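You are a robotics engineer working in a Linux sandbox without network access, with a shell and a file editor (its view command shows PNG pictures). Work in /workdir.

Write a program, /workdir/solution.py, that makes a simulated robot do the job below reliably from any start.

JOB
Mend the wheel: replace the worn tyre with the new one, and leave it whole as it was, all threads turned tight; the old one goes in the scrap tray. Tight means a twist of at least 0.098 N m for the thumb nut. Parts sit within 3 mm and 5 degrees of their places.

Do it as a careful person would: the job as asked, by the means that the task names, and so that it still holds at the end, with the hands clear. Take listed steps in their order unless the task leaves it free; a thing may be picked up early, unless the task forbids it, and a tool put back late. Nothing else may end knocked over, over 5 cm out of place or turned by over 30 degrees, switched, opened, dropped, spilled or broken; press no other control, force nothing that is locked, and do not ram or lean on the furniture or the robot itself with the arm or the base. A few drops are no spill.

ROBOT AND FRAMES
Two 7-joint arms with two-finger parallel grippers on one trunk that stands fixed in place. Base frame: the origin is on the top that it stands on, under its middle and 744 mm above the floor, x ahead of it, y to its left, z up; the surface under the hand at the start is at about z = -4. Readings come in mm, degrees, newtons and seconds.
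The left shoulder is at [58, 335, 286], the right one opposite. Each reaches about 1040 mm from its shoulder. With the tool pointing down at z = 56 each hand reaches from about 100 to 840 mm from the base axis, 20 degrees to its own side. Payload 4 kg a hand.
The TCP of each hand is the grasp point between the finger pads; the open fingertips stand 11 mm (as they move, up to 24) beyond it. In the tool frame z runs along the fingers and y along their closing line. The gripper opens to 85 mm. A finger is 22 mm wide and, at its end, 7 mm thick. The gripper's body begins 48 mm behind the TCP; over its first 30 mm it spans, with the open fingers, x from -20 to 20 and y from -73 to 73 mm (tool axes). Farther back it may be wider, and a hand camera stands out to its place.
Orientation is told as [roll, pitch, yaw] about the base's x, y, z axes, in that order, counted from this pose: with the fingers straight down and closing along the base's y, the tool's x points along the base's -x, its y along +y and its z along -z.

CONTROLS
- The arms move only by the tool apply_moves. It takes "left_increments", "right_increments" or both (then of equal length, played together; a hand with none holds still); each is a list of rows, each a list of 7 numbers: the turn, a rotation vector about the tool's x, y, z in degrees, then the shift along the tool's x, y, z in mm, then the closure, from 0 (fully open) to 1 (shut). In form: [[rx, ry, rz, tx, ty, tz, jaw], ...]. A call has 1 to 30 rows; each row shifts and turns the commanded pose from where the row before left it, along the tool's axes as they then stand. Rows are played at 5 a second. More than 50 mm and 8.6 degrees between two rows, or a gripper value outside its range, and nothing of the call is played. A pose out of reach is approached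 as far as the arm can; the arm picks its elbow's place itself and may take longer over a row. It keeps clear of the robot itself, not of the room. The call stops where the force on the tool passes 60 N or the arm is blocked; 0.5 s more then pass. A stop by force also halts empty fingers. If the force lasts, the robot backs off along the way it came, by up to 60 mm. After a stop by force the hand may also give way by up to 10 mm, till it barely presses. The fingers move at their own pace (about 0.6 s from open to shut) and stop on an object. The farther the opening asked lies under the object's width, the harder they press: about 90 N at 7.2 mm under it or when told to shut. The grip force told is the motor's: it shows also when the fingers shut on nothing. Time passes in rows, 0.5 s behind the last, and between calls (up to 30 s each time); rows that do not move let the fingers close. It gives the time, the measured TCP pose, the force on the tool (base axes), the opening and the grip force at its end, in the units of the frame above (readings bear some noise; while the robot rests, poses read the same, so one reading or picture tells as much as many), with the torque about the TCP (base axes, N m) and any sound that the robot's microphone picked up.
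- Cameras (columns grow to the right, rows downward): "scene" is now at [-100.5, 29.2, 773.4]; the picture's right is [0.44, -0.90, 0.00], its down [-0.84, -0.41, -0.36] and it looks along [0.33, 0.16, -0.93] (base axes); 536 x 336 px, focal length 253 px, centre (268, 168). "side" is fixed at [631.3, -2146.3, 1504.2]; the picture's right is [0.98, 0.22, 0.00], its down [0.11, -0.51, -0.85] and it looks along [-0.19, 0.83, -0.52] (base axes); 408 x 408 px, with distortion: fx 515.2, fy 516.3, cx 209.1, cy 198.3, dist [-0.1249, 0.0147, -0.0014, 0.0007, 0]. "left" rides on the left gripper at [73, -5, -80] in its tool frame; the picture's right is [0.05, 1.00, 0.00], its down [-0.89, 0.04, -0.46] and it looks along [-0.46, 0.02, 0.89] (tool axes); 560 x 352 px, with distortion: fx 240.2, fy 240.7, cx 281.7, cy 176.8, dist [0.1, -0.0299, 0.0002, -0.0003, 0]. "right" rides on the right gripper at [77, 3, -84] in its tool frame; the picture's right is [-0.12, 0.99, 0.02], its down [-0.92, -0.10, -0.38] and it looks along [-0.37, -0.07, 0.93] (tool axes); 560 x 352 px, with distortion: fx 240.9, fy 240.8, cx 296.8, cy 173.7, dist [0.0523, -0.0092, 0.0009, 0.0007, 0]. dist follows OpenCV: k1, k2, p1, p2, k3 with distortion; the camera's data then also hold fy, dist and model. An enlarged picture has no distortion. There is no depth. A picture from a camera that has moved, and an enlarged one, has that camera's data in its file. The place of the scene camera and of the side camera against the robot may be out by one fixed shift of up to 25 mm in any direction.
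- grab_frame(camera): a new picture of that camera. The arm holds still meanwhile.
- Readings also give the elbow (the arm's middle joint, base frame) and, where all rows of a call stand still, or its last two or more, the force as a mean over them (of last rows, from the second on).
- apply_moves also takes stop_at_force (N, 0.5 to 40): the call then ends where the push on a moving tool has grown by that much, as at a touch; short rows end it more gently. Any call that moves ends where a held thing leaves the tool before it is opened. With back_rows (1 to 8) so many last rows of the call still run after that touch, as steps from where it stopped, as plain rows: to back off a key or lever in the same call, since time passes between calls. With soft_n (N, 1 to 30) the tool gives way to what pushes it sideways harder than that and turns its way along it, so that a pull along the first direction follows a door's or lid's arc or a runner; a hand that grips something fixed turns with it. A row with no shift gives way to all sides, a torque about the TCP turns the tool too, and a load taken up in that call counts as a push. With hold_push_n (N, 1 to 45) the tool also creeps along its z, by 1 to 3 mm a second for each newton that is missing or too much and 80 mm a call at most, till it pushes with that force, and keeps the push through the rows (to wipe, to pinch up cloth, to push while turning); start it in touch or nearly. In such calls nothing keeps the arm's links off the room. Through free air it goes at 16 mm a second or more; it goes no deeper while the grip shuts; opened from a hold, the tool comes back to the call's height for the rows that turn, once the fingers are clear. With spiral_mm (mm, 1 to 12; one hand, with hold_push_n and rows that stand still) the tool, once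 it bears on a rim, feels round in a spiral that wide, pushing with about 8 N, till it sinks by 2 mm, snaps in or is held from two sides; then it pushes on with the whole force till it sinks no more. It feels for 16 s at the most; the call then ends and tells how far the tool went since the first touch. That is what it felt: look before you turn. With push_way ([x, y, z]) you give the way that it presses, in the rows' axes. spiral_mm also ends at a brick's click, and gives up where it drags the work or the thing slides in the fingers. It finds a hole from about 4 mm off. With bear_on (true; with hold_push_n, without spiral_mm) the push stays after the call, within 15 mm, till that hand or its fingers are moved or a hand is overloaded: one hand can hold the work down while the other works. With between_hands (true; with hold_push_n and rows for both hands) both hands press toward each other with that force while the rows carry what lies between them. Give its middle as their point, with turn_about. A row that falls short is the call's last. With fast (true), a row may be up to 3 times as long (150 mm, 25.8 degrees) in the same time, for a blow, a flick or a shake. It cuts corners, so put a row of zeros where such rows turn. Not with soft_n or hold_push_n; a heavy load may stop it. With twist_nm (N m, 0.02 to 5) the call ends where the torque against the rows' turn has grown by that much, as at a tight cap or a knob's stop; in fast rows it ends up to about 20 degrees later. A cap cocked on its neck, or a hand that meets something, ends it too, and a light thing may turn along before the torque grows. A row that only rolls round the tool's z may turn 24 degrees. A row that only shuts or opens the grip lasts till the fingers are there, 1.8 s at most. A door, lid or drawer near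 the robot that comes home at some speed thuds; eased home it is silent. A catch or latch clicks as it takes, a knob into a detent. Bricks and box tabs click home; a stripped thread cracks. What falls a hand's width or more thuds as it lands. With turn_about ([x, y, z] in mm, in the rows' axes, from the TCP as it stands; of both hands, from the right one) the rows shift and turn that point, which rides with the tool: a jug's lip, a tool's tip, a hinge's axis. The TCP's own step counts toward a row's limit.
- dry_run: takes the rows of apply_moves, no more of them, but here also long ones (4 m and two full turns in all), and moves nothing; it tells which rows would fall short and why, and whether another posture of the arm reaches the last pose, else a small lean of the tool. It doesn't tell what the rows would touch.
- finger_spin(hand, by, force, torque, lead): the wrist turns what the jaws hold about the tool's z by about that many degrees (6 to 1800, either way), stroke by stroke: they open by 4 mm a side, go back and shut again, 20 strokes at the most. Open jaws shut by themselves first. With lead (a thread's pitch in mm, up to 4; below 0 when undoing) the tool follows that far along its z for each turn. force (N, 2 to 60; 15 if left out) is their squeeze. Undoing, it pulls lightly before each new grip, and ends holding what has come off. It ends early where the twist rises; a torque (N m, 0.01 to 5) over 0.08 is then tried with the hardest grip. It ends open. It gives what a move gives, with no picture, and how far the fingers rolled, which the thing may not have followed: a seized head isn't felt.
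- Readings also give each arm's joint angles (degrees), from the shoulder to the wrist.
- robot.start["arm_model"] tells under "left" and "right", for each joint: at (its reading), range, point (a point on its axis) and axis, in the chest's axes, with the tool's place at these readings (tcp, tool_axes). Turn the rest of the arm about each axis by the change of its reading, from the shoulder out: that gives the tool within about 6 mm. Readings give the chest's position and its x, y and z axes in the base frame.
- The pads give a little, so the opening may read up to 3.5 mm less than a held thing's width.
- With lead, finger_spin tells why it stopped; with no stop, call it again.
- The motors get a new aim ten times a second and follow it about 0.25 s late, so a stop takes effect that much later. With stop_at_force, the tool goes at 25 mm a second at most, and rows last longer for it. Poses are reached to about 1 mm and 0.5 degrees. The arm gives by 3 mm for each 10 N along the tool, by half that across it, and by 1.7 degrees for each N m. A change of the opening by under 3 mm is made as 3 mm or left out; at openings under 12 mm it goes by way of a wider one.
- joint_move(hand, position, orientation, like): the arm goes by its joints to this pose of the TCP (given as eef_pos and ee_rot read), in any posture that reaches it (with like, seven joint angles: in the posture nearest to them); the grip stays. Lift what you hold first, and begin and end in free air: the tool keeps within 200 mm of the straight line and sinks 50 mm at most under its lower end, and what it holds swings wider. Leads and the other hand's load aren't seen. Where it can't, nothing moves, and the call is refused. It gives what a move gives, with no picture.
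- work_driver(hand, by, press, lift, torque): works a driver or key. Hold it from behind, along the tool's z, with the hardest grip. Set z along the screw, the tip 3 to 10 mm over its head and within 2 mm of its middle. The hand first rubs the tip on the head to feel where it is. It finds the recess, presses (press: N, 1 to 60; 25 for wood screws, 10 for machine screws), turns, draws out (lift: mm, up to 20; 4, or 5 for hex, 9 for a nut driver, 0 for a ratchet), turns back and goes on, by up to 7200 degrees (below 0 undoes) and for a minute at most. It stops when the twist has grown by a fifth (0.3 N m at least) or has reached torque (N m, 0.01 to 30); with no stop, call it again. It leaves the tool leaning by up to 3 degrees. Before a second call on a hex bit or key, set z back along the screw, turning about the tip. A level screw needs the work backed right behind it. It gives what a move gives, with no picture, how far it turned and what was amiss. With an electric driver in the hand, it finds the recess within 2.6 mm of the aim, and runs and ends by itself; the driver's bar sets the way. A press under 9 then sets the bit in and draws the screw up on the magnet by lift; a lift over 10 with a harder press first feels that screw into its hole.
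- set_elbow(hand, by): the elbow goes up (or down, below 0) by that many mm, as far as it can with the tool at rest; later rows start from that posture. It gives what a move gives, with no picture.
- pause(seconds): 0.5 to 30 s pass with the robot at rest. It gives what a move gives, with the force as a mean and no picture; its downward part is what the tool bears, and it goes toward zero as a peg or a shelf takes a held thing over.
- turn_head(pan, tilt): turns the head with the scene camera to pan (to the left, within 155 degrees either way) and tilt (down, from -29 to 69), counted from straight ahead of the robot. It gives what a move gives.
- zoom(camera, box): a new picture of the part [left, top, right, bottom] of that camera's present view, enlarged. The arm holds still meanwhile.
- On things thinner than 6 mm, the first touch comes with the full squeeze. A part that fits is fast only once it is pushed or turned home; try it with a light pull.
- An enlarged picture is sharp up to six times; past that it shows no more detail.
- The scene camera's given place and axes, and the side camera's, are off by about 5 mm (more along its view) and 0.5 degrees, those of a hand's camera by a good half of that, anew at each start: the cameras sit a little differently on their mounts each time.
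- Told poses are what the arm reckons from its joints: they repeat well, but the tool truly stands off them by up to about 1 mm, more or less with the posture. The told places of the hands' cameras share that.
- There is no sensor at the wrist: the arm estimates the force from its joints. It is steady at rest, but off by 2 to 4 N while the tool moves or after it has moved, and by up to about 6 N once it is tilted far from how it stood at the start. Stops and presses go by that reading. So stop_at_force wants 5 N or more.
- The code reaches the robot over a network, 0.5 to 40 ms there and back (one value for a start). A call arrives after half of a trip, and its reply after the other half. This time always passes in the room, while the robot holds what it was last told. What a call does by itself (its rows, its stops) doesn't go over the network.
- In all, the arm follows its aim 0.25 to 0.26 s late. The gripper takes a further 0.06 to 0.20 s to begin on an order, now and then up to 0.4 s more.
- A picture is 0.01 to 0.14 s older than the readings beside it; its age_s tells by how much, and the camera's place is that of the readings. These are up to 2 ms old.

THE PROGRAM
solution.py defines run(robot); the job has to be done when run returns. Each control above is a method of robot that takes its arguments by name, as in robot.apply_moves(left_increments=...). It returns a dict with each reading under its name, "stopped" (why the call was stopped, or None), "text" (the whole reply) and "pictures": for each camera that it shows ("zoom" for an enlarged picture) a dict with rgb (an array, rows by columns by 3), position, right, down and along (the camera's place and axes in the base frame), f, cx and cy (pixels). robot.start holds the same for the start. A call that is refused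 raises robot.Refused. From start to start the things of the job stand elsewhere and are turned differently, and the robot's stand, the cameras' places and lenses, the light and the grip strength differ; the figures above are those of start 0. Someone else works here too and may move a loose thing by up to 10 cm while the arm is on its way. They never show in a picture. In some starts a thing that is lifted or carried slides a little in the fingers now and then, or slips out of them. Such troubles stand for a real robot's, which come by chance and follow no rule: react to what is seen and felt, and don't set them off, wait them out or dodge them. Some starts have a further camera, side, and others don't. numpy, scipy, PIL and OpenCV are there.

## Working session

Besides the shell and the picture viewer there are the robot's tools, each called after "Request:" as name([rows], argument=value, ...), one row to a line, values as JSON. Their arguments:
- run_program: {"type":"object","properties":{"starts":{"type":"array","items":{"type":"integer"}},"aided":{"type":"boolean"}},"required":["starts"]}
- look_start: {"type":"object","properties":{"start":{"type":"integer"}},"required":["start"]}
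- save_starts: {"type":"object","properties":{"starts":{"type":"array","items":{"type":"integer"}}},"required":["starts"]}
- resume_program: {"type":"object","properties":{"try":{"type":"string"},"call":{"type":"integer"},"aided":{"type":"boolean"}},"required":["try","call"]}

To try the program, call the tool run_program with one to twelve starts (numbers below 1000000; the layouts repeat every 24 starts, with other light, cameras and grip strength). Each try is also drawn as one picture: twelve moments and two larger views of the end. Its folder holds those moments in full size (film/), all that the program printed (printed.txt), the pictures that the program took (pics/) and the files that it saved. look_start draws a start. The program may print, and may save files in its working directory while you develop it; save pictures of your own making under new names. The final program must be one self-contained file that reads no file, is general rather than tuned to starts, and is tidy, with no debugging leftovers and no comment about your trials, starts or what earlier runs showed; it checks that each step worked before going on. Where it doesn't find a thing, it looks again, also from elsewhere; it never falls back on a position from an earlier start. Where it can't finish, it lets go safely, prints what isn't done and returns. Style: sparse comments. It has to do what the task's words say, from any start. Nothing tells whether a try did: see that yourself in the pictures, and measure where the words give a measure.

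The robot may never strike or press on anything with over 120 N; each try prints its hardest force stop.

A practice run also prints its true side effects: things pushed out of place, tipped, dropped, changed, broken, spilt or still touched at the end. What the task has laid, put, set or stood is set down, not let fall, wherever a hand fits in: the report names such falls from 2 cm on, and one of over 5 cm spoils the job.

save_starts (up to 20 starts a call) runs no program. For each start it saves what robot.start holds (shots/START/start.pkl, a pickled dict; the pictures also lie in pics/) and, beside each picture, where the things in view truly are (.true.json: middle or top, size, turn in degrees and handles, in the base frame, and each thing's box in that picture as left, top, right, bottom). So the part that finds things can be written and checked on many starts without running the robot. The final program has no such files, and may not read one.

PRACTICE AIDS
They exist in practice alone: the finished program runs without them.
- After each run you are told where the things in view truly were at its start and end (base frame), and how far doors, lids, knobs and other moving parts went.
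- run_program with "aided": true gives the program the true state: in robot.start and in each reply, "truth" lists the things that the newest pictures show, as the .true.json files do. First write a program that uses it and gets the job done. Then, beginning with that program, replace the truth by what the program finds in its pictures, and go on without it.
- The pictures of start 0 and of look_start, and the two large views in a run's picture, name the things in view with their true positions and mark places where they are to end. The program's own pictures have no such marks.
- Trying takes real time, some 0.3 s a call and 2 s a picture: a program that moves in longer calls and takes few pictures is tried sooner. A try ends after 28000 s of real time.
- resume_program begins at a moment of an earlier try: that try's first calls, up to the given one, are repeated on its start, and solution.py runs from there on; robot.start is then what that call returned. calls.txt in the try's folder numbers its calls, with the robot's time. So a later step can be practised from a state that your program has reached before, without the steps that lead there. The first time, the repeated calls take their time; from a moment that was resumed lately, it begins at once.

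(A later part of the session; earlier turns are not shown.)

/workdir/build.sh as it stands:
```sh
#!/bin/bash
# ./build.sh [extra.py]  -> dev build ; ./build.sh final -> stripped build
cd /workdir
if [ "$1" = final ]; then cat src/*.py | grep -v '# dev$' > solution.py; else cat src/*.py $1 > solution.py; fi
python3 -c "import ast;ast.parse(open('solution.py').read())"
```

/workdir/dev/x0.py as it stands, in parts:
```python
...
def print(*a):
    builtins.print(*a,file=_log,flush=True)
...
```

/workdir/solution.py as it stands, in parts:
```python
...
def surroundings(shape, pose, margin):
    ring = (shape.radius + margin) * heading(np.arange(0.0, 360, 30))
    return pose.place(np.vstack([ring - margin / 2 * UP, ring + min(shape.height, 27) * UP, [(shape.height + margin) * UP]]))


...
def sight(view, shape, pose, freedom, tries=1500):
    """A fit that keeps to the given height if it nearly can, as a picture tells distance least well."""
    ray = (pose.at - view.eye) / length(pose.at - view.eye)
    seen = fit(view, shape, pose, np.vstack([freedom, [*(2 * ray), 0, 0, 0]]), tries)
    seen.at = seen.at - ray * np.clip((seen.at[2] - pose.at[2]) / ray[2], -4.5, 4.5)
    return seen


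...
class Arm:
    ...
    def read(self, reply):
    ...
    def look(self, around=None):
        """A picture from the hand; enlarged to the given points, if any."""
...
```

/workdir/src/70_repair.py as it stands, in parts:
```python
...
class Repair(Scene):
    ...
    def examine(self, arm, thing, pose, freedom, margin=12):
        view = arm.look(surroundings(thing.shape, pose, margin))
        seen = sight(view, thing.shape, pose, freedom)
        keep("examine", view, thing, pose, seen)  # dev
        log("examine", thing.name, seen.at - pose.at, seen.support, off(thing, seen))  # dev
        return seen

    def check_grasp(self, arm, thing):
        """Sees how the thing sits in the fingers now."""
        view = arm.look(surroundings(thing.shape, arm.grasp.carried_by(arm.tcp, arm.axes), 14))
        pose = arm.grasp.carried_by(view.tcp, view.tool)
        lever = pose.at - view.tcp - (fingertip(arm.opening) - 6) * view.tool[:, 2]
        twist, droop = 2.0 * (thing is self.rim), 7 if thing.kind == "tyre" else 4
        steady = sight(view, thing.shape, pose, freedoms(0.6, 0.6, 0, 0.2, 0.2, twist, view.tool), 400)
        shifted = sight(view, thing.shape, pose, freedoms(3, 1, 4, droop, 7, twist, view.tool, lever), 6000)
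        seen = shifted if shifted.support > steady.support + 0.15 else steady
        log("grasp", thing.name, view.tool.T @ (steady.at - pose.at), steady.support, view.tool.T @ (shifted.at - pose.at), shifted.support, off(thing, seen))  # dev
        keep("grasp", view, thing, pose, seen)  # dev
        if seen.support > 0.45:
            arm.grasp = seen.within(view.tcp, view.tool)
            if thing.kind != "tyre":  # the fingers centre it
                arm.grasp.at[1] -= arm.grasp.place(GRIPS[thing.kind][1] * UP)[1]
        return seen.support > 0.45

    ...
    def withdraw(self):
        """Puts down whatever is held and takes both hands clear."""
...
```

```bash
cd /workdir && sed -n 1500,2010p solution.py
```

```text
    def probe(self, arm, z, force=9.0, step=3.0):
        """Goes down or up to a height, or until something really resists."""
        free = arm.force[2]
        for _ in range(5):
            before = arm.tcp[2]
            if arm.move(at_height(arm.aim, z), step=step, touch=force):
                break
            if abs(before - arm.tcp[2]) < 0.8 or abs(arm.force[2] - free) > force - 2:
                break

    def locate(self, thing):
        """Finds a loose thing from close by."""
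        for searched in (False, True):
            if searched:
                self.search(thing)
            for arm in sorted(self.arms, key=lambda arm: arm in self.resting):
                if self.visit(arm, thing.pose.at, 150 if thing.shape.radius > 60 else 120):
                    if self.make_out(thing, arm, thing.pose.at, 170):
                        return
                    break
        raise Missed(f"the {thing.name} could not be made out")

    def pick(self, thing, arm, lean, grasp, yaw=None):
        """Closes the fingers on a thing and lifts it clear."""
        if yaw is None:
            yaw, _ = self.stance(arm, thing, grasp, thing.pose.at, lean, thing.last_yaw)
        axes = pointing_down(yaw, lean)
        clear = thing.shape.height - GRIPS[thing.kind][1] * self.scale + (20 if thing.fallen else 10)
        if thing.mounted:
            clear = max(clear, self.on_axle(AXLE_TIP - GRIPS[thing.kind][1] + 10)[2] - thing.pose.at[2])
        arm.jaws(gape(thing))
        self.travel(arm, thing.pose.at + clear * UP - axes @ grasp.at, yaw, lean)
        slack = 1.0 if thing.mounted else 3.0
        seen = self.examine(arm, thing, thing.pose, freedoms(slack, slack, 0.3, thing.fallen, thing.fallen, 3 * (thing is self.rim)))
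        if seen.support > 0.5:
            thing.pose = Pose(at_height(seen.at, thing.pose.at[2]), seen.axes)
        elif not (thing.mounted or self.screened(thing.pose.at, arm.tcp + axes @ arm.mount.at)):
            raise Missed(f"the {thing.name} is no longer where it was")
        tcp = thing.pose.at - axes @ grasp.at
        arm.move(at_height(tcp, arm.aim[2]))
        self.probe(arm, tcp[2], 10, 5)
        if arm.tcp[2] > tcp[2] + 3:
            arm.move(tcp + clear * UP)
            thing.last_yaw = yaw + 60
            raise Missed(f"the fingers met something beside the {thing.name}")
        arm.settle(tcp, axes, 0.6)
        if not arm.clasp(grip_width(thing), thing.grip):
            arm.release(gape(thing))
            arm.rise(clear)
            raise Missed(f"the fingers did not close on the {thing.name}")
        arm.load, arm.grasp = thing.shape, thing.pose.within(arm.tcp, arm.axes)
        arm.grasp.at[1] = grasp.at[1]
        if thing.mounted:
            self.draw_off(arm, thing)
        else:
            self.probe(arm, arm.aim[2] + 25, 20, 12)

    def draw_off(self, arm, thing):
        """Lifts a held part along the axle until it is free of it; a further try grips and pulls harder."""
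        top = arm.aim[2] + self.on_axle(AXLE_TIP + 9)[2] - arm.grasp.carried_by(arm.aim, arm.aim_axes).at[2]
        grip, thing.grip, thing.mounted = thing.grip, FIRMEST, False
        if thing.kind == "tyre" and not self.part_from_hub(arm):
            thing.last_yaw = yaw_of(arm.axes) + 100
        elif thing is self.cap and grip == FIRMEST and arm is self.fitter and self.wall.distance(arm.joint_points()[3]) > 280:
            arm.call("set_elbow", by=-100)  # leaves the shoulder more strength for the pull
            arm.move(at_height(arm.aim, top + 24), step=2)
        elif thing is self.cap or grip == FIRMEST and thing is not self.nut:
            arm.move(at_height(arm.aim, top + 8), step=2)
        else:
            self.probe(arm, top, 18, 5)
        if arm.tcp[2] < top - 4:
            thing.mounted = True
            self.let_go(arm, thing, top + 10)
            raise Missed(f"the {thing.name} does not come off")
        thing.grip = grip

    def comes_alone(self, arm, seat):
        """Lifts a tyre and looks through it for the bench; lowers it again if the inner rim is stuck in it."""
        foot = self.on_axle(HUB_TOP)
        for lift in (PARTING, PARTING + 7):
            self.probe(arm, seat + lift, 18, 5)
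            view, raised = arm.look(foot + 45 * BALL), grid(foot + (lift - 1) * UP, 45, 1.0)
            brim = raised + (view.eye - raised) * 15 / (view.eye[2] - raised[..., 2:])
            inside = np.maximum(length((raised - foot)[..., :2]), length((brim - foot)[..., :2])) < 44.5 * self.scale
            warmth = colours(view, raised)[0][inside & view.shows(view.project(raised)), 1]
            if len(warmth) < 200 or np.ptp(np.percentile(warmth, (30, 98))) > 0.4 * self.bench.warmth:
                return True
        self.probe(arm, seat)
        return False

    def holding_pose(self, holder, lifter):
        """A pose (TCP, yaw, lean) in which shut fingers reach the hub past the tyre and the hand that lifts it."""
        swings, yaws, leans = map(np.ravel, np.meshgrid(np.arange(0.0, 360, 15), np.arange(0.0, 360, 10), np.linspace(-28, 28, 9)))
        axes, balls = pointing_down(yaws, leans), hand_balls(0, holder.mount.at)
        tcp = self.on_axle(HUB_TOP) + 24 * heading(swings) + 11 * abs(axes[:, 2, :1]) * UP - fingertip(0) * axes[..., 2]
        space = self.space(holder, balls=balls, wheel=False, other=False)
        space.limb_bodies += lifter.bodies()
        space.bodies += lifter.limbs() + [Drum(self.hub, 0, self.on_axle(AXLE_TIP)[2]),
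                                          Drum(self.hub, 75 * self.scale, self.on_axle(31)[2], 57 * self.scale)]
        for *centre, radius in hand_balls(lifter.opening, lifter.mount.at):
            centre = lifter.tcp + lifter.axes @ centre
            space.bodies.append(Capsule(centre, centre + PARTING * UP, radius))
        room = np.min([space.room(tcp - back * axes[..., 2], axes) for back in (0, 25, 50, 75)]
                      + [self.space(holder, balls=balls).room(tcp - 100 * axes[..., 2], axes)], 0)
        best = np.argmax(room)
        if room[best] < 5:
            raise Missed("the other hand can't reach the inner rim")
        return tcp[best], yaws[best], leans[best]

    def part_from_hub(self, arm):
        """Lifts a tyre off the inner rim, which the other hand holds down if it comes along; tells whether they parted."""
        seat = arm.aim[2]
        if self.comes_alone(arm, seat):
            return True
        holder = self.helper if arm is self.fitter else self.fitter
        try:
            tcp, yaw, lean = self.holding_pose(holder, arm)
            way = pointing_down(yaw, lean)[:, 2]
            holder.jaws(0)
            self.resting.discard(holder)
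            self.drive(holder, tcp - 100 * way, yaw, lean)
        except Missed:
            self.rest(holder)
            return False
        try:
            if holder.move(tcp - 8 * way, step=8, touch=12):
                self.probe(holder, tcp[2] - 12, 12, 1.5)
                self.probe(arm, seat + PARTING, 30, 2)
        finally:
            holder.move(tcp - 8 * way if holder.tcp[2] < tcp[2] + 8 else holder.aim, step=4)
            holder.move(tcp - 100 * way, step=12)
            self.rest(holder)
        return self.comes_alone(arm, seat)

    def carry(self, arm, thing, at, over, like=None):
        """Brings a held thing over a place."""
        lean = upright_lean(arm.grasp)
        yaw, room = self.stance(arm, thing, arm.grasp, at, lean, like)
        if room < 0:
            raise Missed(f"the {thing.name} can't be brought to its place in this grasp")
        self.travel(arm, at + over * UP - pointing_down(yaw, lean) @ arm.grasp.at, yaw, lean)

    def level_axes(self, arm):
        """Tool axes that hold the load level, as far as there is room for that."""
        tilt = np.degrees(np.cross(arm.aim_axes @ arm.grasp.axes[:, 2], UP))
        space = self.space(arm, self.things, wheel=False)
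        if np.radians(length(tilt)) * arm.load.radius > 0.9 and abs(arm.lean()) < 30:
            for most in (20, 10, 5):
                axes = turn(tilt * min(1, most / length(tilt))) @ arm.aim_axes
                if space.room(arm.aim, axes) > 0:
                    return axes
        return arm.aim_axes

    def set_down(self, arm, thing, at):
        """Lowers a held thing until it stands, and lets go; tells whether it got down."""
        seen = self.check_grasp(arm, thing)
        axes, above = self.level_axes(arm), arm.aim[2]
        held = arm.grasp.carried_by(np.zeros(3), axes)
        tcp = at_height(at - held.at, at[2] - held.place(thing.shape.hull())[:, 2].min())
        sure = seen and held.tilt() < 6
        slack = 5 if sure else 16
        arm.move(at_height(tcp, max(above, tcp[2] + slack)), axes)
        self.probe(arm, tcp[2] + slack, step=5)
        self.probe(arm, tcp[2] - slack, 7, 1.2)
        if arm.tcp[2] > tcp[2] + slack - 0.5:
            arm.move(at_height(arm.aim, above))
            return False
        standing = arm.grasp.carried_by(arm.tcp, arm.axes)
        thing.pose = Pose(at_height(standing.at, at[2]), turn(yaw_of(standing.axes) * UP))
        thing.last_yaw, thing.fallen = yaw_of(arm.axes), not sure
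        self.let_go(arm, thing, arm.tcp[2] + 30)
        return True

    def let_go(self, arm, thing, z):
        arm.move(at_height(arm.aim, arm.tcp[2]))
        arm.release(grip_width(thing) + 10)
        if thing.kind == "tyre":
            self.shed(arm, thing)
        arm.move(at_height(arm.aim, z), step=12)

    def shed(self, arm, tyre):
        """Sees that a tyre stays down as the open fingers rise, and rubs it off if it clings."""
        low, axes = arm.aim, arm.aim_axes
        for roll in (4, -8, 8):
            arm.move(low + 16 * UP, step=8)
            seen = self.examine(arm, tyre, tyre.pose, freedoms(3, 3, 1, 1, 1))
            if seen.support > 0.5 and seen.tilt() < 4 and seen.at[2] < tyre.pose.at[2] + 2:
                return
            self.probe(arm, low[2] - 6, 15, 2)
            arm.move(arm.aim, axes @ turn([roll, 0, 0]), touch=20)
            arm.move(arm.aim, axes)

    def lay_aside(self, arm, thing, next_hold=None):
        """Sets a held thing on the bench where it can be taken again; small parts leave room for the rim."""
        next_hold = next_hold or (self.fitter, 0.0, planned_grasp(thing, 0, 1))
        for _ in range(4):
            kept = []
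            if self.rim.mounted and self.worn.mounted:
                spot = self.free_spot(self.rim, [(self.fitter, 0.0, planned_grasp(self.rim, 0, 1))])
                kept = [Drum(spot, self.rim.shape.radius + 12, 40)]
            self.spoilt_spots += kept
            spot = self.free_spot(thing, [(arm, upright_lean(arm.grasp), arm.grasp), next_hold])
            self.spoilt_spots = [body for body in self.spoilt_spots if body not in kept]
            self.carry(arm, thing, spot, 28)
            if self.set_down(arm, thing, spot):
                return
            self.spoilt_spots.append(Drum(spot, 10, 40))
        raise Stuck(f"the {thing.name} could not be set down")

    def follow_tray(self, arm):
        """Looks where the tray is now; tells whether it is still under the hand."""
        tray, aimed, view = self.tray, self.tray.pose.at, self.hand_view(arm)
        if not self.spot(tray, [view], aimed, 150):
            seen = fit(view, tray.shape, tray.pose, freedoms(15, 15, 1, about_z=6))
            if seen.support > 0.4:
                tray.pose = Pose(at_height(seen.at, aimed[2]), seen.axes)
            elif not self.spot(tray, [self.bench.tint(self.face(aimed))], aimed, 150):
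                raise Missed("the scrap tray is no longer where it was")
        return length(tray.pose.at - aimed) < 25

    def scrap(self, arm, thing):
        for _ in range(4):
            self.carry(arm, thing, self.tray.pose.at, 85)
            if self.follow_tray(arm):
                break
        self.check_grasp(arm, thing)
        floor = self.tray.pose.at + TRAY_FLOOR * self.scale * UP
        self.carry(arm, thing, floor, 42)
        away = at_height(arm.aim_axes @ arm.grasp.at, 0)
        if not self.set_down(arm, thing, floor + 3 * away / length(away)):
            raise Missed("the worn tyre does not go down into the tray")
        arm.rise(45)
        seen = self.examine(arm, thing, thing.pose, freedoms(3, 3, 2, 2, 2))
        thing.fallen = seen.support < 0.4 or seen.tilt() > 4.5 or length(seen.at - floor) > 30
        if thing.fallen:
            raise Missed("the worn tyre does not lie flat in the tray")

    def thread_on(self, arm, thing, rest, slack):
        """Lowers a held part onto the axle, feeling for the way in; tells whether it got to where it rests."""
        axes = self.level_axes(arm)
        tcp = rest - axes @ arm.grasp.at
        entry = tcp[2] + self.on_axle(HUB_TOP if thing.kind == "tyre" else AXLE_TIP)[2] - rest[2]
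        inside = max(entry - (2.2 if thing.kind == "tyre" else 5.5), tcp[2] + 0.5)
        arm.move(at_height(tcp, arm.aim[2]), axes)
        arm.settle(at_height(tcp, entry + 5), axes)
        self.probe(arm, entry - 7, step=1.5)
        if inside < arm.tcp[2] < entry + 6:
            arm.play([[0, 0, 0, 0, 0, 0, 1 - arm.width / 85]] * 5, hold_push_n=9, spiral_mm=4)
            arm.check_load()
        if arm.tcp[2] < entry - 2.2:
            self.probe(arm, tcp[2] - 4, 11, 3.5)
            if thing is self.cap:
                arm.move(arm.aim - 7 * UP, step=1.5, touch=25)
        return arm.tcp[2] < min(tcp[2] + slack, inside)

    def mount(self, arm, thing):
        rest = self.on_axle(RESTS[thing.kind])
        like = yaw_of(arm.aim_axes) - yaw_of(arm.aim_axes @ arm.grasp.axes) if thing.kind not in ("tyre", "nut") else None
        self.carry(arm, thing, rest, self.on_axle(AXLE_TIP + 14)[2] - rest[2], like)
        above = arm.aim[2]
        for slack in (4, 6, 7):
            if not self.check_grasp(arm, thing) or arm.grasp.carried_by(arm.aim, self.level_axes(arm)).tilt() > 6:
                raise Missed(f"the {thing.name} sits badly in the fingers")
            if self.thread_on(arm, thing, rest, slack):
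                break
            arm.move(at_height(arm.aim, above), step=6)
        else:
            raise Missed(f"the {thing.name} does not go onto the axle")
        thing.pose = Pose(rest, turn(yaw_of(arm.axes @ arm.grasp.axes) * UP))
        thing.last_yaw = yaw_of(arm.axes)
        self.let_go(arm, thing, self.on_axle(CAP_TOP + 12)[2] + fingertip(30))
        if not self.seated(arm, thing, thing.pose):
            raise Missed(f"the {thing.name} is not in its seat")

    def seated(self, arm, thing, seat):
        seen = self.examine(arm, thing, seat, freedoms(1, 1, 2, 1, 1, 6 * (thing is self.rim)))
        thing.mounted = seen.support > 0.45 and length(seen.at - seat.at) < (6 if thing is self.cap else 3.5)
        if thing.mounted:
            thing.pose, thing.fallen = Pose(seat.at, turn(yaw_of(seen.axes) * UP)), False
        return thing.mounted

    def on_wheel(self, thing):
        """Looks whether a part last known at the wheel sits on the axle."""
        if length((thing.pose.at - self.hub)[:2]) > 45:
            return False
        seats = [Pose(self.on_axle(height), turn(yaw_of(thing.pose.axes) * UP)) for height in {RESTS[thing.kind], SEATS[thing.kind]}]
        self.visit(self.fitter, seats[0].at, self.on_axle(135)[2] - seats[0].at[2])
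        return any(self.seated(self.fitter, thing, seat) for seat in seats)

    def shift(self, thing, put):
        """Takes a thing from wherever it is and puts it: on the axle, in the tray or aside."""
        thing.misses, trouble = [], f"the {thing.name} can't be got to lie right"
        for _ in range(12):
            try:
                if self.shift_once(thing, put):
                    return
            except Missed as error:
                trouble = str(error)
                thing.misses.append(thing.pose.at)
                self.free_hands(thing)
        raise Stuck(trouble)

    def shift_once(self, thing, put):
        """Tells whether the thing got there, rather than to a handier place on the way."""
        if all(arm.load is None for arm in self.arms):
            if put == self.scrap and thing.misses:
                self.locate(self.tray)
            if not thing.mounted and self.on_wheel(thing) and put == self.mount:
                return True
            if not thing.mounted:
                self.locate(thing)
            goals = {self.mount: [self.on_axle(SEATS[thing.kind])], self.scrap: [self.tray.pose.at]}.get(put, [])
            if not self.take(thing, goals):
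                return False
        put(next(arm for arm in self.arms if arm.load is not None), thing)
        return True

    def take(self, thing, goals):
        """Takes a thing in a grasp that serves at the goals, or else first lays it where that can be done."""
        if thing is self.nut and thing.mounted:
            self.unscrew()
            return True
        able = [self.fitter, self.helper][:2 if thing.kind == "tyre" else 1]
        if thing is self.cap and thing.mounted and len(thing.misses) % 2:
            able = [self.helper] + able * (len(thing.misses) == 1)  # the nearer arm pulls harder
        direct = not thing.fallen and self.choose_hold(thing, [thing.pose.at] + goals, able)
        hold = direct or not thing.fallen and self.choose_hold(thing, [thing.pose.at], self.arms) or self.awkward_hold(thing)
        next_hold = direct or not goals or self.choose_hold(thing, goals, able)
        if not next_hold:
            raise Stuck(f"the place for the {thing.name} is out of reach")
        self.pick(thing, *hold)
        if direct or not goals:
            return True
        self.lay_aside(hold[0], thing, next_hold)
        return False

    def free_hands(self, thing):
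        """After a mishap: lays the thing down if it is still held, and notes where it fell if not."""
        for arm in self.arms:
            if arm.load is not None:
                with suppress(Missed):
                    self.lay_aside(arm, thing)
            if arm.lost_at is not None:
                thing.pose, thing.fallen, arm.lost_at = Pose(at_height(arm.lost_at, self.bench.z), thing.pose.axes), True, None
                arm.jaws(gape(thing))
                arm.move(at_height(arm.aim, max(arm.aim[2], self.on_axle(CAP_TOP + 36)[2])))

    def turning_arc(self):
        """The middle and the width of the widest range of yaws that the fitter has over the axle."""
        yaws = np.arange(0.0, 360, 5)
        space = self.space(self.fitter, balls=hand_balls(52, self.fitter.mount.at), wheel=False, other=False)
        blocked = yaws[space.room(self.on_axle(92), pointing_down(yaws)) < 10]
        slack = abs(wrap(yaws[:, None] - blocked)).min(1, initial=180)
        return yaws[slack.argmax()], float(np.clip(2 * slack.max() - 20, 30, 90))

    def spin_nut(self, way, torque):
        """Turns the nut (way 1 does it up) until it is tight or at the thread's end; tells what was felt."""
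        arm, grasp = self.fitter, planned_grasp(self.nut, 0, 1)
        middle, stroke = self.turning_arc()
        axes = pointing_down(middle + way * stroke / 2)
        height = self.nut_height()
        arm.move(arm.aim, axes)
        self.probe(arm, (self.on_axle(height) - axes @ grasp.at)[2], 10, 5)
        turns = 9 if way > 0 else max(THREAD_START - height, 0.5) * self.scale / PITCH + 2.2
        for _ in range(int(turns * 360 / stroke) + 1):
            tcp = self.on_axle(np.clip(height, SEATS["nut"], THREAD_START)) - axes @ grasp.at
            arm.settle(tcp, axes, 1.0)
            arm.call("finger_spin", by=way * stroke, lead=way * PITCH, torque=torque)
            arm.width = arm.opening - 6 * (arm.squeeze > 8)
            height -= arm.reply["fingers rolled"] / 360 * PITCH / self.scale
            if arm.stopped:
                break
        return arm.stopped or ""

    def nut_height(self):
        """How high on the axle the nut is seen, counted from where it was first seen in its seat."""
        arm, shape, yaw = self.fitter, self.nut.shape, self.turning_arc()[0]
        arm.jaws(grip_width(self.nut) + 12)
        self.travel(arm, self.on_axle(AXLE_TIP + 12) + fingertip(40) * UP, yaw)
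        view = arm.look(surroundings(shape, Pose(self.on_axle(67)), 14))
        seen = max((sight(view, shape, Pose(self.on_axle(height)), freedoms(0.5, 0.5, 1), 100)
                    for height in np.arange(SEATS["nut"], THREAD_START + 3, 2.0)), key=lambda pose: pose.support)
        if seen.support < 0.4:
            self.nut.mounted = False
            raise Missed("the thumb nut is not on the axle")
        ray = seen.at - view.eye
        height = (view.eye[2] + ray[2] * ((self.hub - view.eye)[:2] @ ray[:2]) / (ray[:2] @ ray[:2]) - self.hub[2]) / self.scale
        if self.nut_offset is None:
            self.nut_offset = np.clip(height - SEATS["nut"] - 0.4, -2.5, 3)
        self.nut.pose = Pose(self.on_axle(height - self.nut_offset))
        return height - self.nut_offset

    def clear_axle(self):
        self.fitter.release(grip_width(self.nut) + 12)
        self.fitter.move(at_height(self.fitter.aim, self.on_axle(AXLE_TIP + 12)[2] + fingertip(40)), step=12)

    def unscrew(self):
        """Undoes the nut and lifts it off the axle."""
        arm = self.fitter
        self.spin_nut(-1, LOOSENING)
        if not arm.clasp(grip_width(self.nut), self.nut.grip):
            self.clear_axle()
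            raise Missed("the fingers did not close on the thumb nut")
        arm.load, arm.grasp = self.nut.shape, planned_grasp(self.nut, 0, 1)
        self.draw_off(arm, self.nut)

    def snug_nut(self):
        """Turns the nut slowly up to its stop, as the strokes leave it a little short; tells whether the twist rose."""
        arm = self.fitter
        tcp = self.on_axle(SEATS["nut"]) - arm.aim_axes @ planned_grasp(self.nut, 0, 1).at
        self.probe(arm, tcp[2], 10, 5)
        arm.settle(tcp)
        if arm.clasp(grip_width(self.nut), self.nut.grip):
            arm.play([[0, 0, 0.3, 0, 0, 0, 1 - arm.width / 85]] * 60, twist_nm=TIGHT)
        tight = "torque grew" in (arm.stopped or "")
        self.clear_axle()
        return tight

    def tighten_nut(self):
        for _ in range(5):
            if not self.nut.mounted:
                self.shift(self.nut, self.mount)
            with suppress(Missed):
                felt = self.spin_nut(1, TIGHT)
                self.clear_axle()
                if "torque asked for" not in felt:
                    continue
                if self.nut_height() > SEATS["nut"] + 3:
                    self.shift(self.nut, self.lay_aside)
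                elif self.snug_nut():
                    return
        raise Stuck("the thumb nut does not come tight")

    def touch(self, point, force=9):
        """Presses down on a place with shut fingers and tells the height that was felt."""
        arm = self.fitter
        arm.jaws(0)
        top = point + fingertip(0) * UP
        yaw, _ = self.stance(arm, self.cap, planned_grasp(self.cap, 0, 1), point, 0)
        self.travel(arm, top + 20 * UP, yaw)
        arm.settle(top + 18 * UP)
        free = arm.force[2]
        self.probe(arm, top[2] - 18, 8, 1.2)
        for _ in range(6):
            missing = force - (arm.force[2] - free)
            if missing < 4:
                break
            arm.move(arm.aim - min(0.28 * missing, 7) * UP, step=1.2)
        if force > 15:
            arm.move(at_height(arm.aim, arm.tcp[2] - 2.5), step=3)
        height = arm.tcp[2] - fingertip(0)
        arm.move(at_height(arm.aim, arm.tcp[2] + 16))
        return height

    def press_cap(self):
        for push in (CAP_PUSH, CAP_PUSH + 7, CAP_PUSH + 7):
            proud = self.touch(self.on_axle(CAP_TOP), push) - self.on_axle(CAP_TOP)[2]
            if abs(proud) < (2.2 if self.fitter.sound.endswith("snap") else 1.0):
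                return
            if not self.on_wheel(self.cap):
                self.shift(self.cap, self.mount)
        raise Stuck("the axle cap does not go home")

    def withdraw(self):
        """Puts down whatever is held and takes both hands clear."""
        for arm in self.arms:
            for thing in self.things:
                if arm.load is thing.shape:
                    with suppress(Stuck):
                        self.lay_aside(arm, thing)
                if arm.load is thing.shape:
                    with suppress(Stuck):
                        above = arm.aim[2]
                        self.probe(arm, self.bench.z + 15)
                        if arm.stopped or arm.tcp[2] < self.bench.z + 30:
                            self.let_go(arm, thing, above)
            if self.wall is not None and arm not in self.resting:
                with suppress(Stuck):
                    self.rest(arm)

    def steps(self):
        return [
            ("find the wheel, the new tyre and the tray", self.prepare),
            ("pull off the axle cap", lambda: self.shift(self.cap, self.lay_aside)),
            ("undo the thumb nut", lambda: self.shift(self.nut, self.lay_aside)),
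            ("take off the spacer", lambda: self.shift(self.spacer, self.lay_aside)),
            ("take off the outer rim", lambda: self.shift(self.rim, self.lay_aside)),
            ("put the worn tyre in the scrap tray", lambda: self.shift(self.worn, self.scrap)),
            ("fit the new tyre", lambda: self.shift(self.new, self.mount)),
            ("refit the outer rim", lambda: self.shift(self.rim, self.mount)),
            ("refit the spacer", lambda: self.shift(self.spacer, self.mount)),
            ("refit the thumb nut", lambda: self.shift(self.nut, self.mount)),
            ("tighten the thumb nut", self.tighten_nut),
            ("refit the axle cap", lambda: self.shift(self.cap, self.mount)),
            ("press the axle cap home", self.press_cap),
        ]


def run(robot):
    repair = Repair(robot)
    steps = repair.steps()
    try:
        while steps:
            steps[0][1]()
            steps.pop(0)
        print("The wheel is mended and the worn tyre is in the scrap tray.")
    except (Stuck, robot.Refused) as trouble:
        print(f"Stopped: {trouble}. Not done: {'; '.join(name for name, _ in steps)}.")
    repair.withdraw()
```

```bash
cd /workdir && python3 - <<'E'
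import ast,re,collections
src=open('solution.py').read()
t=ast.parse(src)
names=collections.Counter(re.findall(r'[A-Za-z_][A-Za-z_0-9]*',src))
for n in ast.walk(t):
    if isinstance(n,(ast.FunctionDef,ast.ClassDef)) and names[n.name]<2: print('unused def',n.name)
    if isinstance(n,ast.FunctionDef):
        st={x.id for x in ast.walk(n) if isinstance(x,ast.Name) and isinstance(x.ctx,ast.Store)}|{a.arg for a in n.args.args}
        ld={x.id for x in ast.walk(n) if isinstance(x,ast.Name) and isinstance(x.ctx,ast.Load)}
        for v in st-ld-{'_','self'}: print('unused local',n.name,v)
for n in t.body:
    if isinstance(n,ast.Assign):
        for x in ast.walk(n.targets[0]):
            if isinstance(x,ast.Name) and names[x.id]<2: print('unused const',x.id)
st={x.attr for x in ast.walk(t) if isinstance(x,ast.Attribute) and isinstance(x.ctx,ast.Store)}
ld={x.attr for x in ast.walk(t) if isinstance(x,ast.Attribute) and isinstance(x.ctx,ast.Load)}
print('unused attrs',st-ld)
E
grep -n '#' solution.py; grep -n 'print(\|open(\|truth\|import ' solution.py; awk 'length>130' solution.py | wc -l; grep -n -B3 -A3 'def examine' src/70_repair.py; sed -n '/^def run/,$p' src/70_repair.py
```

```text
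unused attrs set()
130:# Per kind: edge circles (radius, height) and solids (inner radius, outer radius, foot, top).
140:# The evenly coloured ring that each shows from above: inner radius, outer radius, height.
143:# Heights over the face of the inner rim that bears the tyre.
1328:# Per kind: width between the pads, fingertips over the foot, and the grip's distance from the middle.
1330:# Where the parts come to rest on the axle before they are turned or pressed home.
1408:            merit += 6 * (turns % 60 == 0) + 6 * (turns == 0)  # keeps its six dots where they were
1496:            if thing.kind != "tyre":  # the fingers centre it
1564:            arm.call("set_elbow", by=-100)  # leaves the shoulder more strength for the pull
1824:            able = [self.helper] + able * (len(thing.misses) == 1)  # the nearer arm pulls harder
6:from contextlib import suppress
8:import cv2
9:import numpy as np
10:from scipy import ndimage, sparse
11:from scipy.optimize import least_squares
12:from scipy.sparse.csgraph import dijkstra
13:from scipy.spatial.transform import Rotation
2005:        print("The wheel is mended and the worn tyre is in the scrap tray.")
2007:        print(f"Stopped: {trouble}. Not done: {'; '.join(name for name, _ in steps)}.")
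14
155-                return cells[k]
156-        raise Stuck(f"there is no room on the bench for the {thing.name}")
157-
158:    def examine(self, arm, thing, pose, freedom, margin=12):
159-        view = arm.look(surroundings(thing.shape, pose, margin))
160-        seen = sight(view, thing.shape, pose, freedom)
161-        keep("examine", view, thing, pose, seen)  # dev
def run(robot):
    robot = Spy(robot)  # dev
    repair = Repair(robot)
    steps = repair.steps()
    if "RESUME" in globals(): repair, steps = load_state(robot)  # dev
    try:
        while steps:
            log("STEP", steps[0][0], "call", _calls[0], "real", round(time.time() - _t0))  # dev
            save_state(repair, 13 - len(steps))  # dev
            steps[0][1]()
            steps.pop(0)
        print("The wheel is mended and the worn tyre is in the scrap tray.")
    except (Stuck, robot.Refused) as trouble:
        print(f"Stopped: {trouble}. Not done: {'; '.join(name for name, _ in steps)}.")
    repair.withdraw()
```

```bash
cd /workdir && grep -n 'self.examine(' src/*.py | cut -c1-170 && python3 - <<'E'
p='src/70_repair.py'
s=open(p).read()
old=s[s.index('    def examine('):s.index('    def check_grasp(')]
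new='''    def examine(self, arm, thing, pose, freedom):
        return sight(arm.look(surroundings(thing.shape, pose, 12)), thing.shape, pose, freedom)

'''
print(old)
s=s.replace(old,new)
s=s.replace('''    except (Stuck, robot.Refused) as trouble:
''','''    except (Stuck, robot.Refused, ValueError, IndexError) as trouble:
''')
s=s.replace('''    repair.withdraw()
''','''    with suppress(robot.Refused):
        repair.withdraw()
''')
open(p,'w').write(s)
E
./build.sh final && tail -16 solution.py && awk 'length>130 {print NR": "length}' solution.py | tr '\n' ' '
```

```text
src/70_repair.py:215:        seen = self.examine(arm, thing, thing.pose, freedoms(slack, slack, 0.3, thing.fallen, thing.fallen, 3 * (thing is self.rim)))
src/70_repair.py:370:            seen = self.examine(arm, tyre, tyre.pose, freedoms(3, 3, 1, 1, 1))
src/70_repair.py:418:        seen = self.examine(arm, thing, thing.pose, freedoms(3, 3, 2, 2, 2))
src/70_repair.py:463:        seen = self.examine(arm, thing, seat, freedoms(1, 1, 2, 1, 1, 6 * (thing is self.rim)))
    def examine(self, arm, thing, pose, freedom, margin=12):
        view = arm.look(surroundings(thing.shape, pose, margin))
        seen = sight(view, thing.shape, pose, freedom)
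        keep("examine", view, thing, pose, seen)  # dev
        log("examine", thing.name, seen.at - pose.at, seen.support, off(thing, seen))  # dev
        return seen


            ("press the axle cap home", self.press_cap),
        ]


def run(robot):
    repair = Repair(robot)
    steps = repair.steps()
    try:
        while steps:
            steps[0][1]()
            steps.pop(0)
        print("The wheel is mended and the worn tyre is in the scrap tray.")
    except (Stuck, robot.Refused, ValueError, IndexError) as trouble:
        print(f"Stopped: {trouble}. Not done: {'; '.join(name for name, _ in steps)}.")
    with suppress(robot.Refused):
        repair.withdraw()
356: 131 388: 132 409: 138 429: 131 436: 131 774: 132 974: 131 1069: 131 1436: 133 1446: 143 1454: 135 1531: 133 1590: 131 1783: 133 
```

Request:
run_program(starts=[5016,5017,5018,5019,5020,5021,5022,5023,5024,5025,5026,5027], aided=false)

```text
start 5016: the program ran to its end; ended at 1095 s after 496 calls; force stops 0; side effects: none; picture: runs/056_start5016/film.png
truly, at the start (base frame, mm): new tyre middle [65.0, 522.0, 9.0], turned -50.0 degrees; outer rim middle [121.0, 184.0, 57.0], turned -84.0 degrees; reflector ring middle [121.0, 184.0, 62.0], turned -84.0 degrees; thumb nut middle [121.0, 184.0, 93.0], turned 150.0 degrees; axle cap middle [121.0, 184.0, 105.0], turned -84.0 degrees; worn tyre middle [121.0, 184.0, 40.0], turned -84.0 degrees; scrap tray top [220.0, -165.0, 0.0], turned -101.0 degrees; wheel leaflet middle [360.0, 220.0, 125.0], turned -104.0 degrees; scrap tray middle [220.0, -165.0, 8.0], turned -101.0 degrees
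truly, at the end (base frame, mm): inner rim middle [121.0, 185.0, 31.0], turned -86.0 degrees; new tyre middle [121.0, 185.0, 40.0], turned -175.0 degrees; outer rim middle [121.0, 185.0, 57.0], turned -84.0 degrees; reflector ring middle [120.0, 184.0, 62.0], turned -84.0 degrees; flanged bush middle [121.0, 185.0, 71.0], turned -84.0 degrees; axle spacer middle [121.0, 185.0, 82.0], turned -85.0 degrees; thumb nut middle [121.0, 184.0, 92.0], turned 144.0 degrees; axle cap middle [121.0, 184.0, 105.0], turned -84.0 degrees; worn tyre middle [219.0, -167.0, 12.0], turned -85.0 degrees; scrap tray top [220.0, -165.0, 0.0], turned -101.0 degrees; oil can middle [532.0, -323.0, 89.0], turned -86.0 degrees
The wheel is mended and the worn tyre is in the scrap tray.

start 5017: the program ran to its end; ended at 1153 s after 530 calls; force stops 0; side effects: none; picture: runs/056_start5017/film.png
truly, at the start (base frame, mm): new tyre middle [-163.0, 364.0, 3.0], turned -96.0 degrees; outer rim middle [52.0, 152.0, 54.0], turned 134.0 degrees; reflector ring middle [52.0, 152.0, 59.0], turned 134.0 degrees; thumb nut middle [52.0, 152.0, 91.0], turned 134.0 degrees; axle cap middle [52.0, 152.0, 104.0], turned 134.0 degrees; worn tyre middle [52.0, 152.0, 36.0], turned 134.0 degrees; scrap tray top [345.0, -155.0, -6.0], turned -172.0 degrees; scrap tray middle [345.0, -155.0, 2.0], turned -172.0 degrees
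truly, at the end (base frame, mm): inner rim middle [52.0, 152.0, 27.0], turned 135.0 degrees; new tyre middle [52.0, 152.0, 36.0], turned 6.0 degrees; outer rim middle [52.0, 152.0, 54.0], turned 135.0 degrees; reflector ring middle [52.0, 152.0, 59.0], turned 135.0 degrees; flanged bush middle [52.0, 152.0, 69.0], turned 135.0 degrees; axle spacer middle [53.0, 152.0, 81.0], turned 135.0 degrees; thumb nut middle [52.0, 152.0, 91.0], turned 176.0 degrees; axle cap middle [52.0, 152.0, 104.0], turned 136.0 degrees; worn tyre middle [338.0, -153.0, 7.0], turned 142.0 degrees; scrap tray top [345.0, -155.0, -6.0], turned -172.0 degrees; scrap tray middle [345.0, -155.0, 2.0], turned -172.0 degrees
The wheel is mended and the worn tyre is in the scrap tray.

start 5018: the program ran to its end; ended at 1040 s after 488 calls; force stops 0; side effects: none; picture: runs/056_start5018/film.png
truly, at the start (base frame, mm): new tyre middle [259.0, 380.0, 7.0], turned -27.0 degrees; outer rim middle [155.0, 135.0, 59.0], turned -96.0 degrees; reflector ring middle [155.0, 135.0, 64.0], turned -96.0 degrees; thumb nut middle [155.0, 135.0, 96.0], turned -96.0 degrees; axle cap middle [155.0, 135.0, 110.0], turned -96.0 degrees; worn tyre middle [155.0, 135.0, 41.0], turned -96.0 degrees; scrap tray top [235.0, -122.0, -1.0], turned -139.0 degrees; wheel leaflet middle [506.0, 16.0, 130.0], turned -92.0 degrees; scrap tray middle [235.0, -122.0, 7.0], turned -139.0 degrees
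truly, at the end (base frame, mm): new tyre middle [155.0, 136.0, 41.0], turned 25.0 degrees; outer rim middle [155.0, 135.0, 59.0], turned -95.0 degrees; reflector ring middle [155.0, 135.0, 64.0], turned -95.0 degrees; flanged bush middle [155.0, 135.0, 74.0], turned -95.0 degrees; axle spacer middle [155.0, 134.0, 86.0], turned -98.0 degrees; thumb nut middle [155.0, 135.0, 96.0], turned -76.0 degrees; axle cap middle [155.0, 135.0, 110.0], turned -96.0 degrees; worn tyre middle [234.0, -122.0, 11.0], turned -118.0 degrees; scrap tray top [235.0, -122.0, -1.0], turned -139.0 degrees; oil can middle [495.0, -450.0, 81.0], turned -156.0 degrees
The wheel is mended and the worn tyre is in the scrap tray.

start 5019: the program ran to its end; ended at 1035 s after 497 calls; force stops 0; side effects: none; picture: runs/056_start5019/film.png
truly, at the start (base frame, mm): new tyre middle [161.0, -18.0, 11.0], turned -60.0 degrees; outer rim middle [118.0, 191.0, 60.0], turned 94.0 degrees; reflector ring middle [118.0, 191.0, 65.0], turned 94.0 degrees; flanged bush middle [118.0, 191.0, 75.0], turned 94.0 degrees; thumb nut middle [118.0, 191.0, 97.0], turned -176.0 degrees; axle cap middle [118.0, 191.0, 109.0], turned 94.0 degrees; worn tyre middle [118.0, 191.0, 44.0], turned 94.0 degrees; scrap tray top [111.0, 574.0, 3.0], turned 89.0 degrees; scrap tray middle [111.0, 574.0, 11.0], turned 89.0 degrees
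truly, at the end (base frame, mm): inner rim middle [119.0, 191.0, 35.0], turned 93.0 degrees; new tyre middle [118.0, 191.0, 44.0], turned -60.0 degrees; outer rim middle [119.0, 191.0, 60.0], turned 94.0 degrees; reflector ring middle [118.0, 191.0, 65.0], turned 94.0 degrees; flanged bush middle [119.0, 191.0, 75.0], turned 94.0 degrees; axle spacer middle [118.0, 192.0, 86.0], turned 93.0 degrees; thumb nut middle [118.0, 191.0, 96.0], turned -71.0 degrees; axle cap middle [118.0, 191.0, 109.0], turned 93.0 degrees; worn tyre middle [114.0, 579.0, 15.0], turned 107.0 degrees; scrap tray top [111.0, 574.0, 3.0], turned 89.0 degrees; scrap tray middle [111.0, 574.0, 11.0], turned 89.0 degrees
The wheel is mended and the worn tyre is in the scrap tray.

start 5020: the program ran to its end; ended at 1070 s after 524 calls; force stops 0; side effects: none; picture: runs/056_start5020/film.png
truly, at the start (base frame, mm): new tyre middle [-153.0, 124.0, 8.0], turned -125.0 degrees; outer rim middle [104.0, -127.0, 56.0], turned -45.0 degrees; reflector ring middle [104.0, -127.0, 61.0], turned -45.0 degrees; thumb nut middle [104.0, -127.0, 91.0], turned -45.0 degrees; axle cap middle [104.0, -127.0, 104.0], turned -45.0 degrees; worn tyre middle [104.0, -127.0, 40.0], turned -45.0 degrees; scrap tray top [265.0, -331.0, 0.0], turned -51.0 degrees; wheel leaflet middle [319.0, 83.0, 132.0], turned -55.0 degrees; scrap tray middle [265.0, -331.0, 8.0], turned -51.0 degrees
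truly, at the end (base frame, mm): new tyre middle [104.0, -127.0, 40.0], turned -161.0 degrees; outer rim middle [104.0, -127.0, 56.0], turned -45.0 degrees; reflector ring middle [104.0, -127.0, 61.0], turned -45.0 degrees; flanged bush middle [104.0, -127.0, 70.0], turned -45.0 degrees; axle spacer middle [104.0, -126.0, 82.0], turned -113.0 degrees; thumb nut middle [104.0, -127.0, 91.0], turned -105.0 degrees; axle cap middle [104.0, -127.0, 104.0], turned -24.0 degrees; worn tyre middle [262.0, -332.0, 12.0], turned -37.0 degrees; scrap tray top [265.0, -331.0, 0.0], turned -51.0 degrees; wheel leaflet middle [319.0, 83.0, 132.0], turned -55.0 degrees; scrap tray middle [265.0, -331.0, 8.0], turned -51.0 degrees
The wheel is mended and the worn tyre is in the scrap tray.

start 5021: the program ran to its end; ended at 1100 s after 537 calls; force stops 0; side effects: none; picture: runs/056_start5021/film.png
truly, at the start (base frame, mm): new tyre middle [144.0, -105.0, 10.0], turned 180.0 degrees; outer rim middle [273.0, -308.0, 58.0], turned -40.0 degrees; reflector ring middle [273.0, -308.0, 63.0], turned -40.0 degrees; thumb nut middle [273.0, -308.0, 93.0], turned -40.0 degrees; worn tyre middle [273.0, -308.0, 41.0], turned -40.0 degrees; scrap tray top [478.0, -555.0, 1.0], turned -44.0 degrees; wheel leaflet middle [473.0, -67.0, 131.0], turned -43.0 degrees; scrap tray middle [478.0, -555.0, 9.0], turned -44.0 degrees
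truly, at the end (base frame, mm): new tyre middle [272.0, -308.0, 41.0], turned 164.0 degrees; outer rim middle [273.0, -308.0, 58.0], turned -52.0 degrees; reflector ring middle [273.0, -308.0, 63.0], turned -43.0 degrees; flanged bush middle [273.0, -308.0, 72.0], turned -52.0 degrees; axle spacer middle [273.0, -309.0, 83.0], turned -41.0 degrees; thumb nut middle [273.0, -308.0, 93.0], turned 5.0 degrees; axle cap middle [273.0, -308.0, 106.0], turned -38.0 degrees; worn tyre middle [475.0, -553.0, 13.0], turned -26.0 degrees; scrap tray top [479.0, -555.0, 1.0], turned -44.0 degrees; wheel leaflet middle [473.0, -67.0, 131.0], turned -43.0 degrees; scrap tray middle [479.0, -555.0, 9.0], turned -44.0 degrees
The wheel is mended and the worn tyre is in the scrap tray.

start 5022: the program ran to its end; ended at 1056 s after 501 calls; force stops 0; side effects: none; picture: runs/056_start5022/film.png
truly, at the start (base frame, mm): new tyre middle [194.0, -483.0, 2.0], turned 102.0 degrees; outer rim middle [164.0, -89.0, 51.0], turned -83.0 degrees; reflector ring middle [164.0, -89.0, 56.0], turned -83.0 degrees; thumb nut middle [164.0, -89.0, 87.0], turned -83.0 degrees; axle cap middle [164.0, -89.0, 100.0], turned -83.0 degrees; worn tyre middle [164.0, -89.0, 34.0], turned -83.0 degrees; scrap tray top [152.0, 122.0, -6.0], turned -85.0 degrees; wheel leaflet middle [427.0, -15.0, 113.0], turned -85.0 degrees; oil can middle [566.0, -515.0, 76.0], turned -124.0 degrees
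truly, at the end (base frame, mm): new tyre middle [164.0, -89.0, 34.0], turned 90.0 degrees; outer rim middle [164.0, -89.0, 51.0], turned -83.0 degrees; reflector ring middle [164.0, -89.0, 56.0], turned -82.0 degrees; flanged bush middle [164.0, -89.0, 66.0], turned -80.0 degrees; axle spacer middle [164.0, -88.0, 77.0], turned -83.0 degrees; thumb nut middle [164.0, -89.0, 87.0], turned 161.0 degrees; axle cap middle [164.0, -89.0, 100.0], turned -83.0 degrees; worn tyre middle [151.0, 124.0, 6.0], turned -142.0 degrees; scrap tray top [152.0, 122.0, -6.0], turned -85.0 degrees; oil can middle [566.0, -515.0, 76.0], turned -124.0 degrees
The wheel is mended and the worn tyre is in the scrap tray.

start 5023: the program ran to its end; ended at 1020 s after 479 calls; force stops 0; side effects: none; picture: runs/056_start5023/film.png
truly, at the start (base frame, mm): new tyre middle [269.0, -249.0, 7.0], turned -59.0 degrees; outer rim middle [172.0, -2.0, 55.0], turned 84.0 degrees; reflector ring middle [172.0, -2.0, 60.0], turned 84.0 degrees; thumb nut middle [172.0, -2.0, 91.0], turned 84.0 degrees; axle cap middle [172.0, -2.0, 104.0], turned 84.0 degrees; worn tyre middle [172.0, -2.0, 39.0], turned 84.0 degrees; scrap tray top [227.0, 187.0, -2.0], turned 61.0 degrees; scrap tray middle [227.0, 187.0, 6.0], turned 61.0 degrees
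truly, at the end (base frame, mm): new tyre middle [172.0, -2.0, 39.0], turned -81.0 degrees; outer rim middle [172.0, -2.0, 55.0], turned 83.0 degrees; reflector ring middle [171.0, -3.0, 60.0], turned 83.0 degrees; flanged bush middle [172.0, -2.0, 70.0], turned 83.0 degrees; axle spacer middle [172.0, -2.0, 81.0], turned 74.0 degrees; thumb nut middle [172.0, -2.0, 91.0], turned 165.0 degrees; axle cap middle [172.0, -2.0, 104.0], turned 83.0 degrees; worn tyre middle [226.0, 187.0, 11.0], turned 69.0 degrees; scrap tray top [227.0, 187.0, -2.0], turned 61.0 degrees; oil can middle [-158.0, 573.0, 92.0], turned 91.0 degrees
The wheel is mended and the worn tyre is in the scrap tray.

start 5024: the program ran to its end; ended at 1033 s after 495 calls; force stops 0; side effects: none; picture: runs/056_start5024/film.png
truly, at the start (base frame, mm): new tyre middle [249.0, 448.0, 7.0], turned -63.0 degrees; outer rim middle [135.0, 173.0, 55.0], turned -89.0 degrees; reflector ring middle [135.0, 173.0, 60.0], turned -89.0 degrees; thumb nut middle [135.0, 173.0, 90.0], turned -89.0 degrees; axle cap middle [135.0, 173.0, 103.0], turned -89.0 degrees; worn tyre middle [135.0, 173.0, 38.0], turned -89.0 degrees; scrap tray top [276.0, -172.0, -2.0], turned -88.0 degrees; wheel leaflet middle [494.0, 74.0, 123.0], turned -93.0 degrees; scrap tray middle [276.0, -172.0, 6.0], turned -88.0 degrees
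truly, at the end (base frame, mm): new tyre middle [135.0, 174.0, 38.0], turned -112.0 degrees; outer rim middle [135.0, 173.0, 55.0], turned -89.0 degrees; reflector ring middle [135.0, 173.0, 60.0], turned -89.0 degrees; flanged bush middle [135.0, 173.0, 69.0], turned -89.0 degrees; axle spacer middle [135.0, 173.0, 80.0], turned -89.0 degrees; thumb nut middle [135.0, 173.0, 90.0], turned -19.0 degrees; axle cap middle [135.0, 173.0, 103.0], turned -88.0 degrees; worn tyre middle [270.0, -173.0, 10.0], turned -28.0 degrees; scrap tray top [276.0, -172.0, -2.0], turned -88.0 degrees; oil can middle [573.0, -351.0, 82.0], turned -72.0 degrees
The wheel is mended and the worn tyre is in the scrap tray.

start 5025: the program ran to its end; ended at 1066 s after 515 calls; force stops 0; side effects: none; picture: runs/056_start5025/film.png
truly, at the start (base frame, mm): new tyre middle [168.0, 28.0, 6.0], turned -125.0 degrees; outer rim middle [87.0, -185.0, 54.0], turned -94.0 degrees; reflector ring middle [87.0, -185.0, 60.0], turned -94.0 degrees; thumb nut middle [87.0, -185.0, 90.0], turned -94.0 degrees; axle cap middle [87.0, -185.0, 103.0], turned -94.0 degrees; worn tyre middle [87.0, -185.0, 38.0], turned -94.0 degrees; scrap tray top [22.0, -562.0, -3.0], turned -119.0 degrees; wheel leaflet middle [407.0, -152.0, 121.0], turned -81.0 degrees; oil can middle [375.0, -771.0, 90.0], turned -136.0 degrees
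truly, at the end (base frame, mm): new tyre middle [87.0, -185.0, 38.0], turned -141.0 degrees; outer rim middle [88.0, -185.0, 54.0], turned -95.0 degrees; reflector ring middle [88.0, -185.0, 60.0], turned -95.0 degrees; flanged bush middle [88.0, -185.0, 69.0], turned -95.0 degrees; axle spacer middle [87.0, -185.0, 80.0], turned -94.0 degrees; thumb nut middle [87.0, -185.0, 90.0], turned -46.0 degrees; axle cap middle [87.0, -185.0, 103.0], turned -79.0 degrees; worn tyre middle [19.0, -567.0, 10.0], turned -151.0 degrees; scrap tray top [22.0, -562.0, -3.0], turned -119.0 degrees; oil can middle [375.0, -771.0, 90.0], turned -136.0 degrees; scrap tray middle [22.0, -562.0, 5.0], turned -119.0 degrees
The wheel is mended and the worn tyre is in the scrap tray.

start 5026: the program ran to its end; ended at 1131 s after 519 calls; force stops 0; side effects: none; picture: runs/056_start5026/film.png
truly, at the start (base frame, mm): new tyre middle [180.0, 491.0, 6.0], turned 127.0 degrees; outer rim middle [83.0, 145.0, 55.0], turned -91.0 degrees; reflector ring middle [83.0, 145.0, 60.0], turned -91.0 degrees; thumb nut middle [83.0, 145.0, 91.0], turned -91.0 degrees; axle cap middle [83.0, 145.0, 104.0], turned -91.0 degrees; worn tyre middle [83.0, 145.0, 38.0], turned -91.0 degrees; scrap tray top [9.0, -165.0, -3.0], turned -91.0 degrees; wheel leaflet middle [358.0, 72.0, 120.0], turned -96.0 degrees
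truly, at the end (base frame, mm): inner rim middle [83.0, 145.0, 29.0], turned -90.0 degrees; new tyre middle [84.0, 144.0, 38.0], turned 0.0 degrees; outer rim middle [84.0, 145.0, 55.0], turned -90.0 degrees; reflector ring middle [84.0, 145.0, 60.0], turned -90.0 degrees; flanged bush middle [84.0, 145.0, 70.0], turned -90.0 degrees; axle spacer middle [83.0, 144.0, 81.0], turned -89.0 degrees; thumb nut middle [83.0, 145.0, 91.0], turned -130.0 degrees; axle cap middle [83.0, 145.0, 104.0], turned -89.0 degrees; worn tyre middle [16.0, -164.0, 10.0], turned 39.0 degrees; scrap tray top [10.0, -164.0, -3.0], turned -92.0 degrees; oil can middle [484.0, -356.0, 82.0], turned -128.0 degrees
The wheel is mended and the worn tyre is in the scrap tray.

start 5027: the program ran to its end; ended at 983 s after 476 calls; force stops 0; side effects: none; picture: runs/056_start5027/film.png
truly, at the start (base frame, mm): new tyre middle [177.0, 48.0, 8.0], turned 168.0 degrees; outer rim middle [176.0, -158.0, 57.0], turned -84.0 degrees; reflector ring middle [176.0, -158.0, 63.0], turned -84.0 degrees; thumb nut middle [176.0, -158.0, 94.0], turned -84.0 degrees; axle cap middle [176.0, -158.0, 107.0], turned -84.0 degrees; worn tyre middle [176.0, -158.0, 41.0], turned -84.0 degrees; scrap tray top [280.0, -398.0, -1.0], turned -77.0 degrees; oil can middle [571.0, -696.0, 96.0], turned -145.0 degrees; wheel leaflet middle [516.0, -162.0, 128.0], turned -84.0 degrees; scrap tray middle [280.0, -398.0, 8.0], turned -77.0 degrees
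truly, at the end (base frame, mm): new tyre middle [176.0, -158.0, 41.0], turned 167.0 degrees; outer rim middle [176.0, -158.0, 57.0], turned -84.0 degrees; reflector ring middle [176.0, -158.0, 63.0], turned -84.0 degrees; flanged bush middle [176.0, -158.0, 72.0], turned -84.0 degrees; axle spacer middle [176.0, -159.0, 84.0], turned -84.0 degrees; thumb nut middle [176.0, -158.0, 94.0], turned 26.0 degrees; axle cap middle [176.0, -158.0, 107.0], turned -83.0 degrees; worn tyre middle [277.0, -407.0, 12.0], turned -16.0 degrees; scrap tray top [280.0, -398.0, -1.0], turned -77.0 degrees; oil can middle [571.0, -696.0, 96.0], turned -145.0 degrees; scrap tray middle [280.0, -398.0, 8.0], turned -77.0 degrees
The wheel is mended and the worn tyre is in the scrap tray.
```

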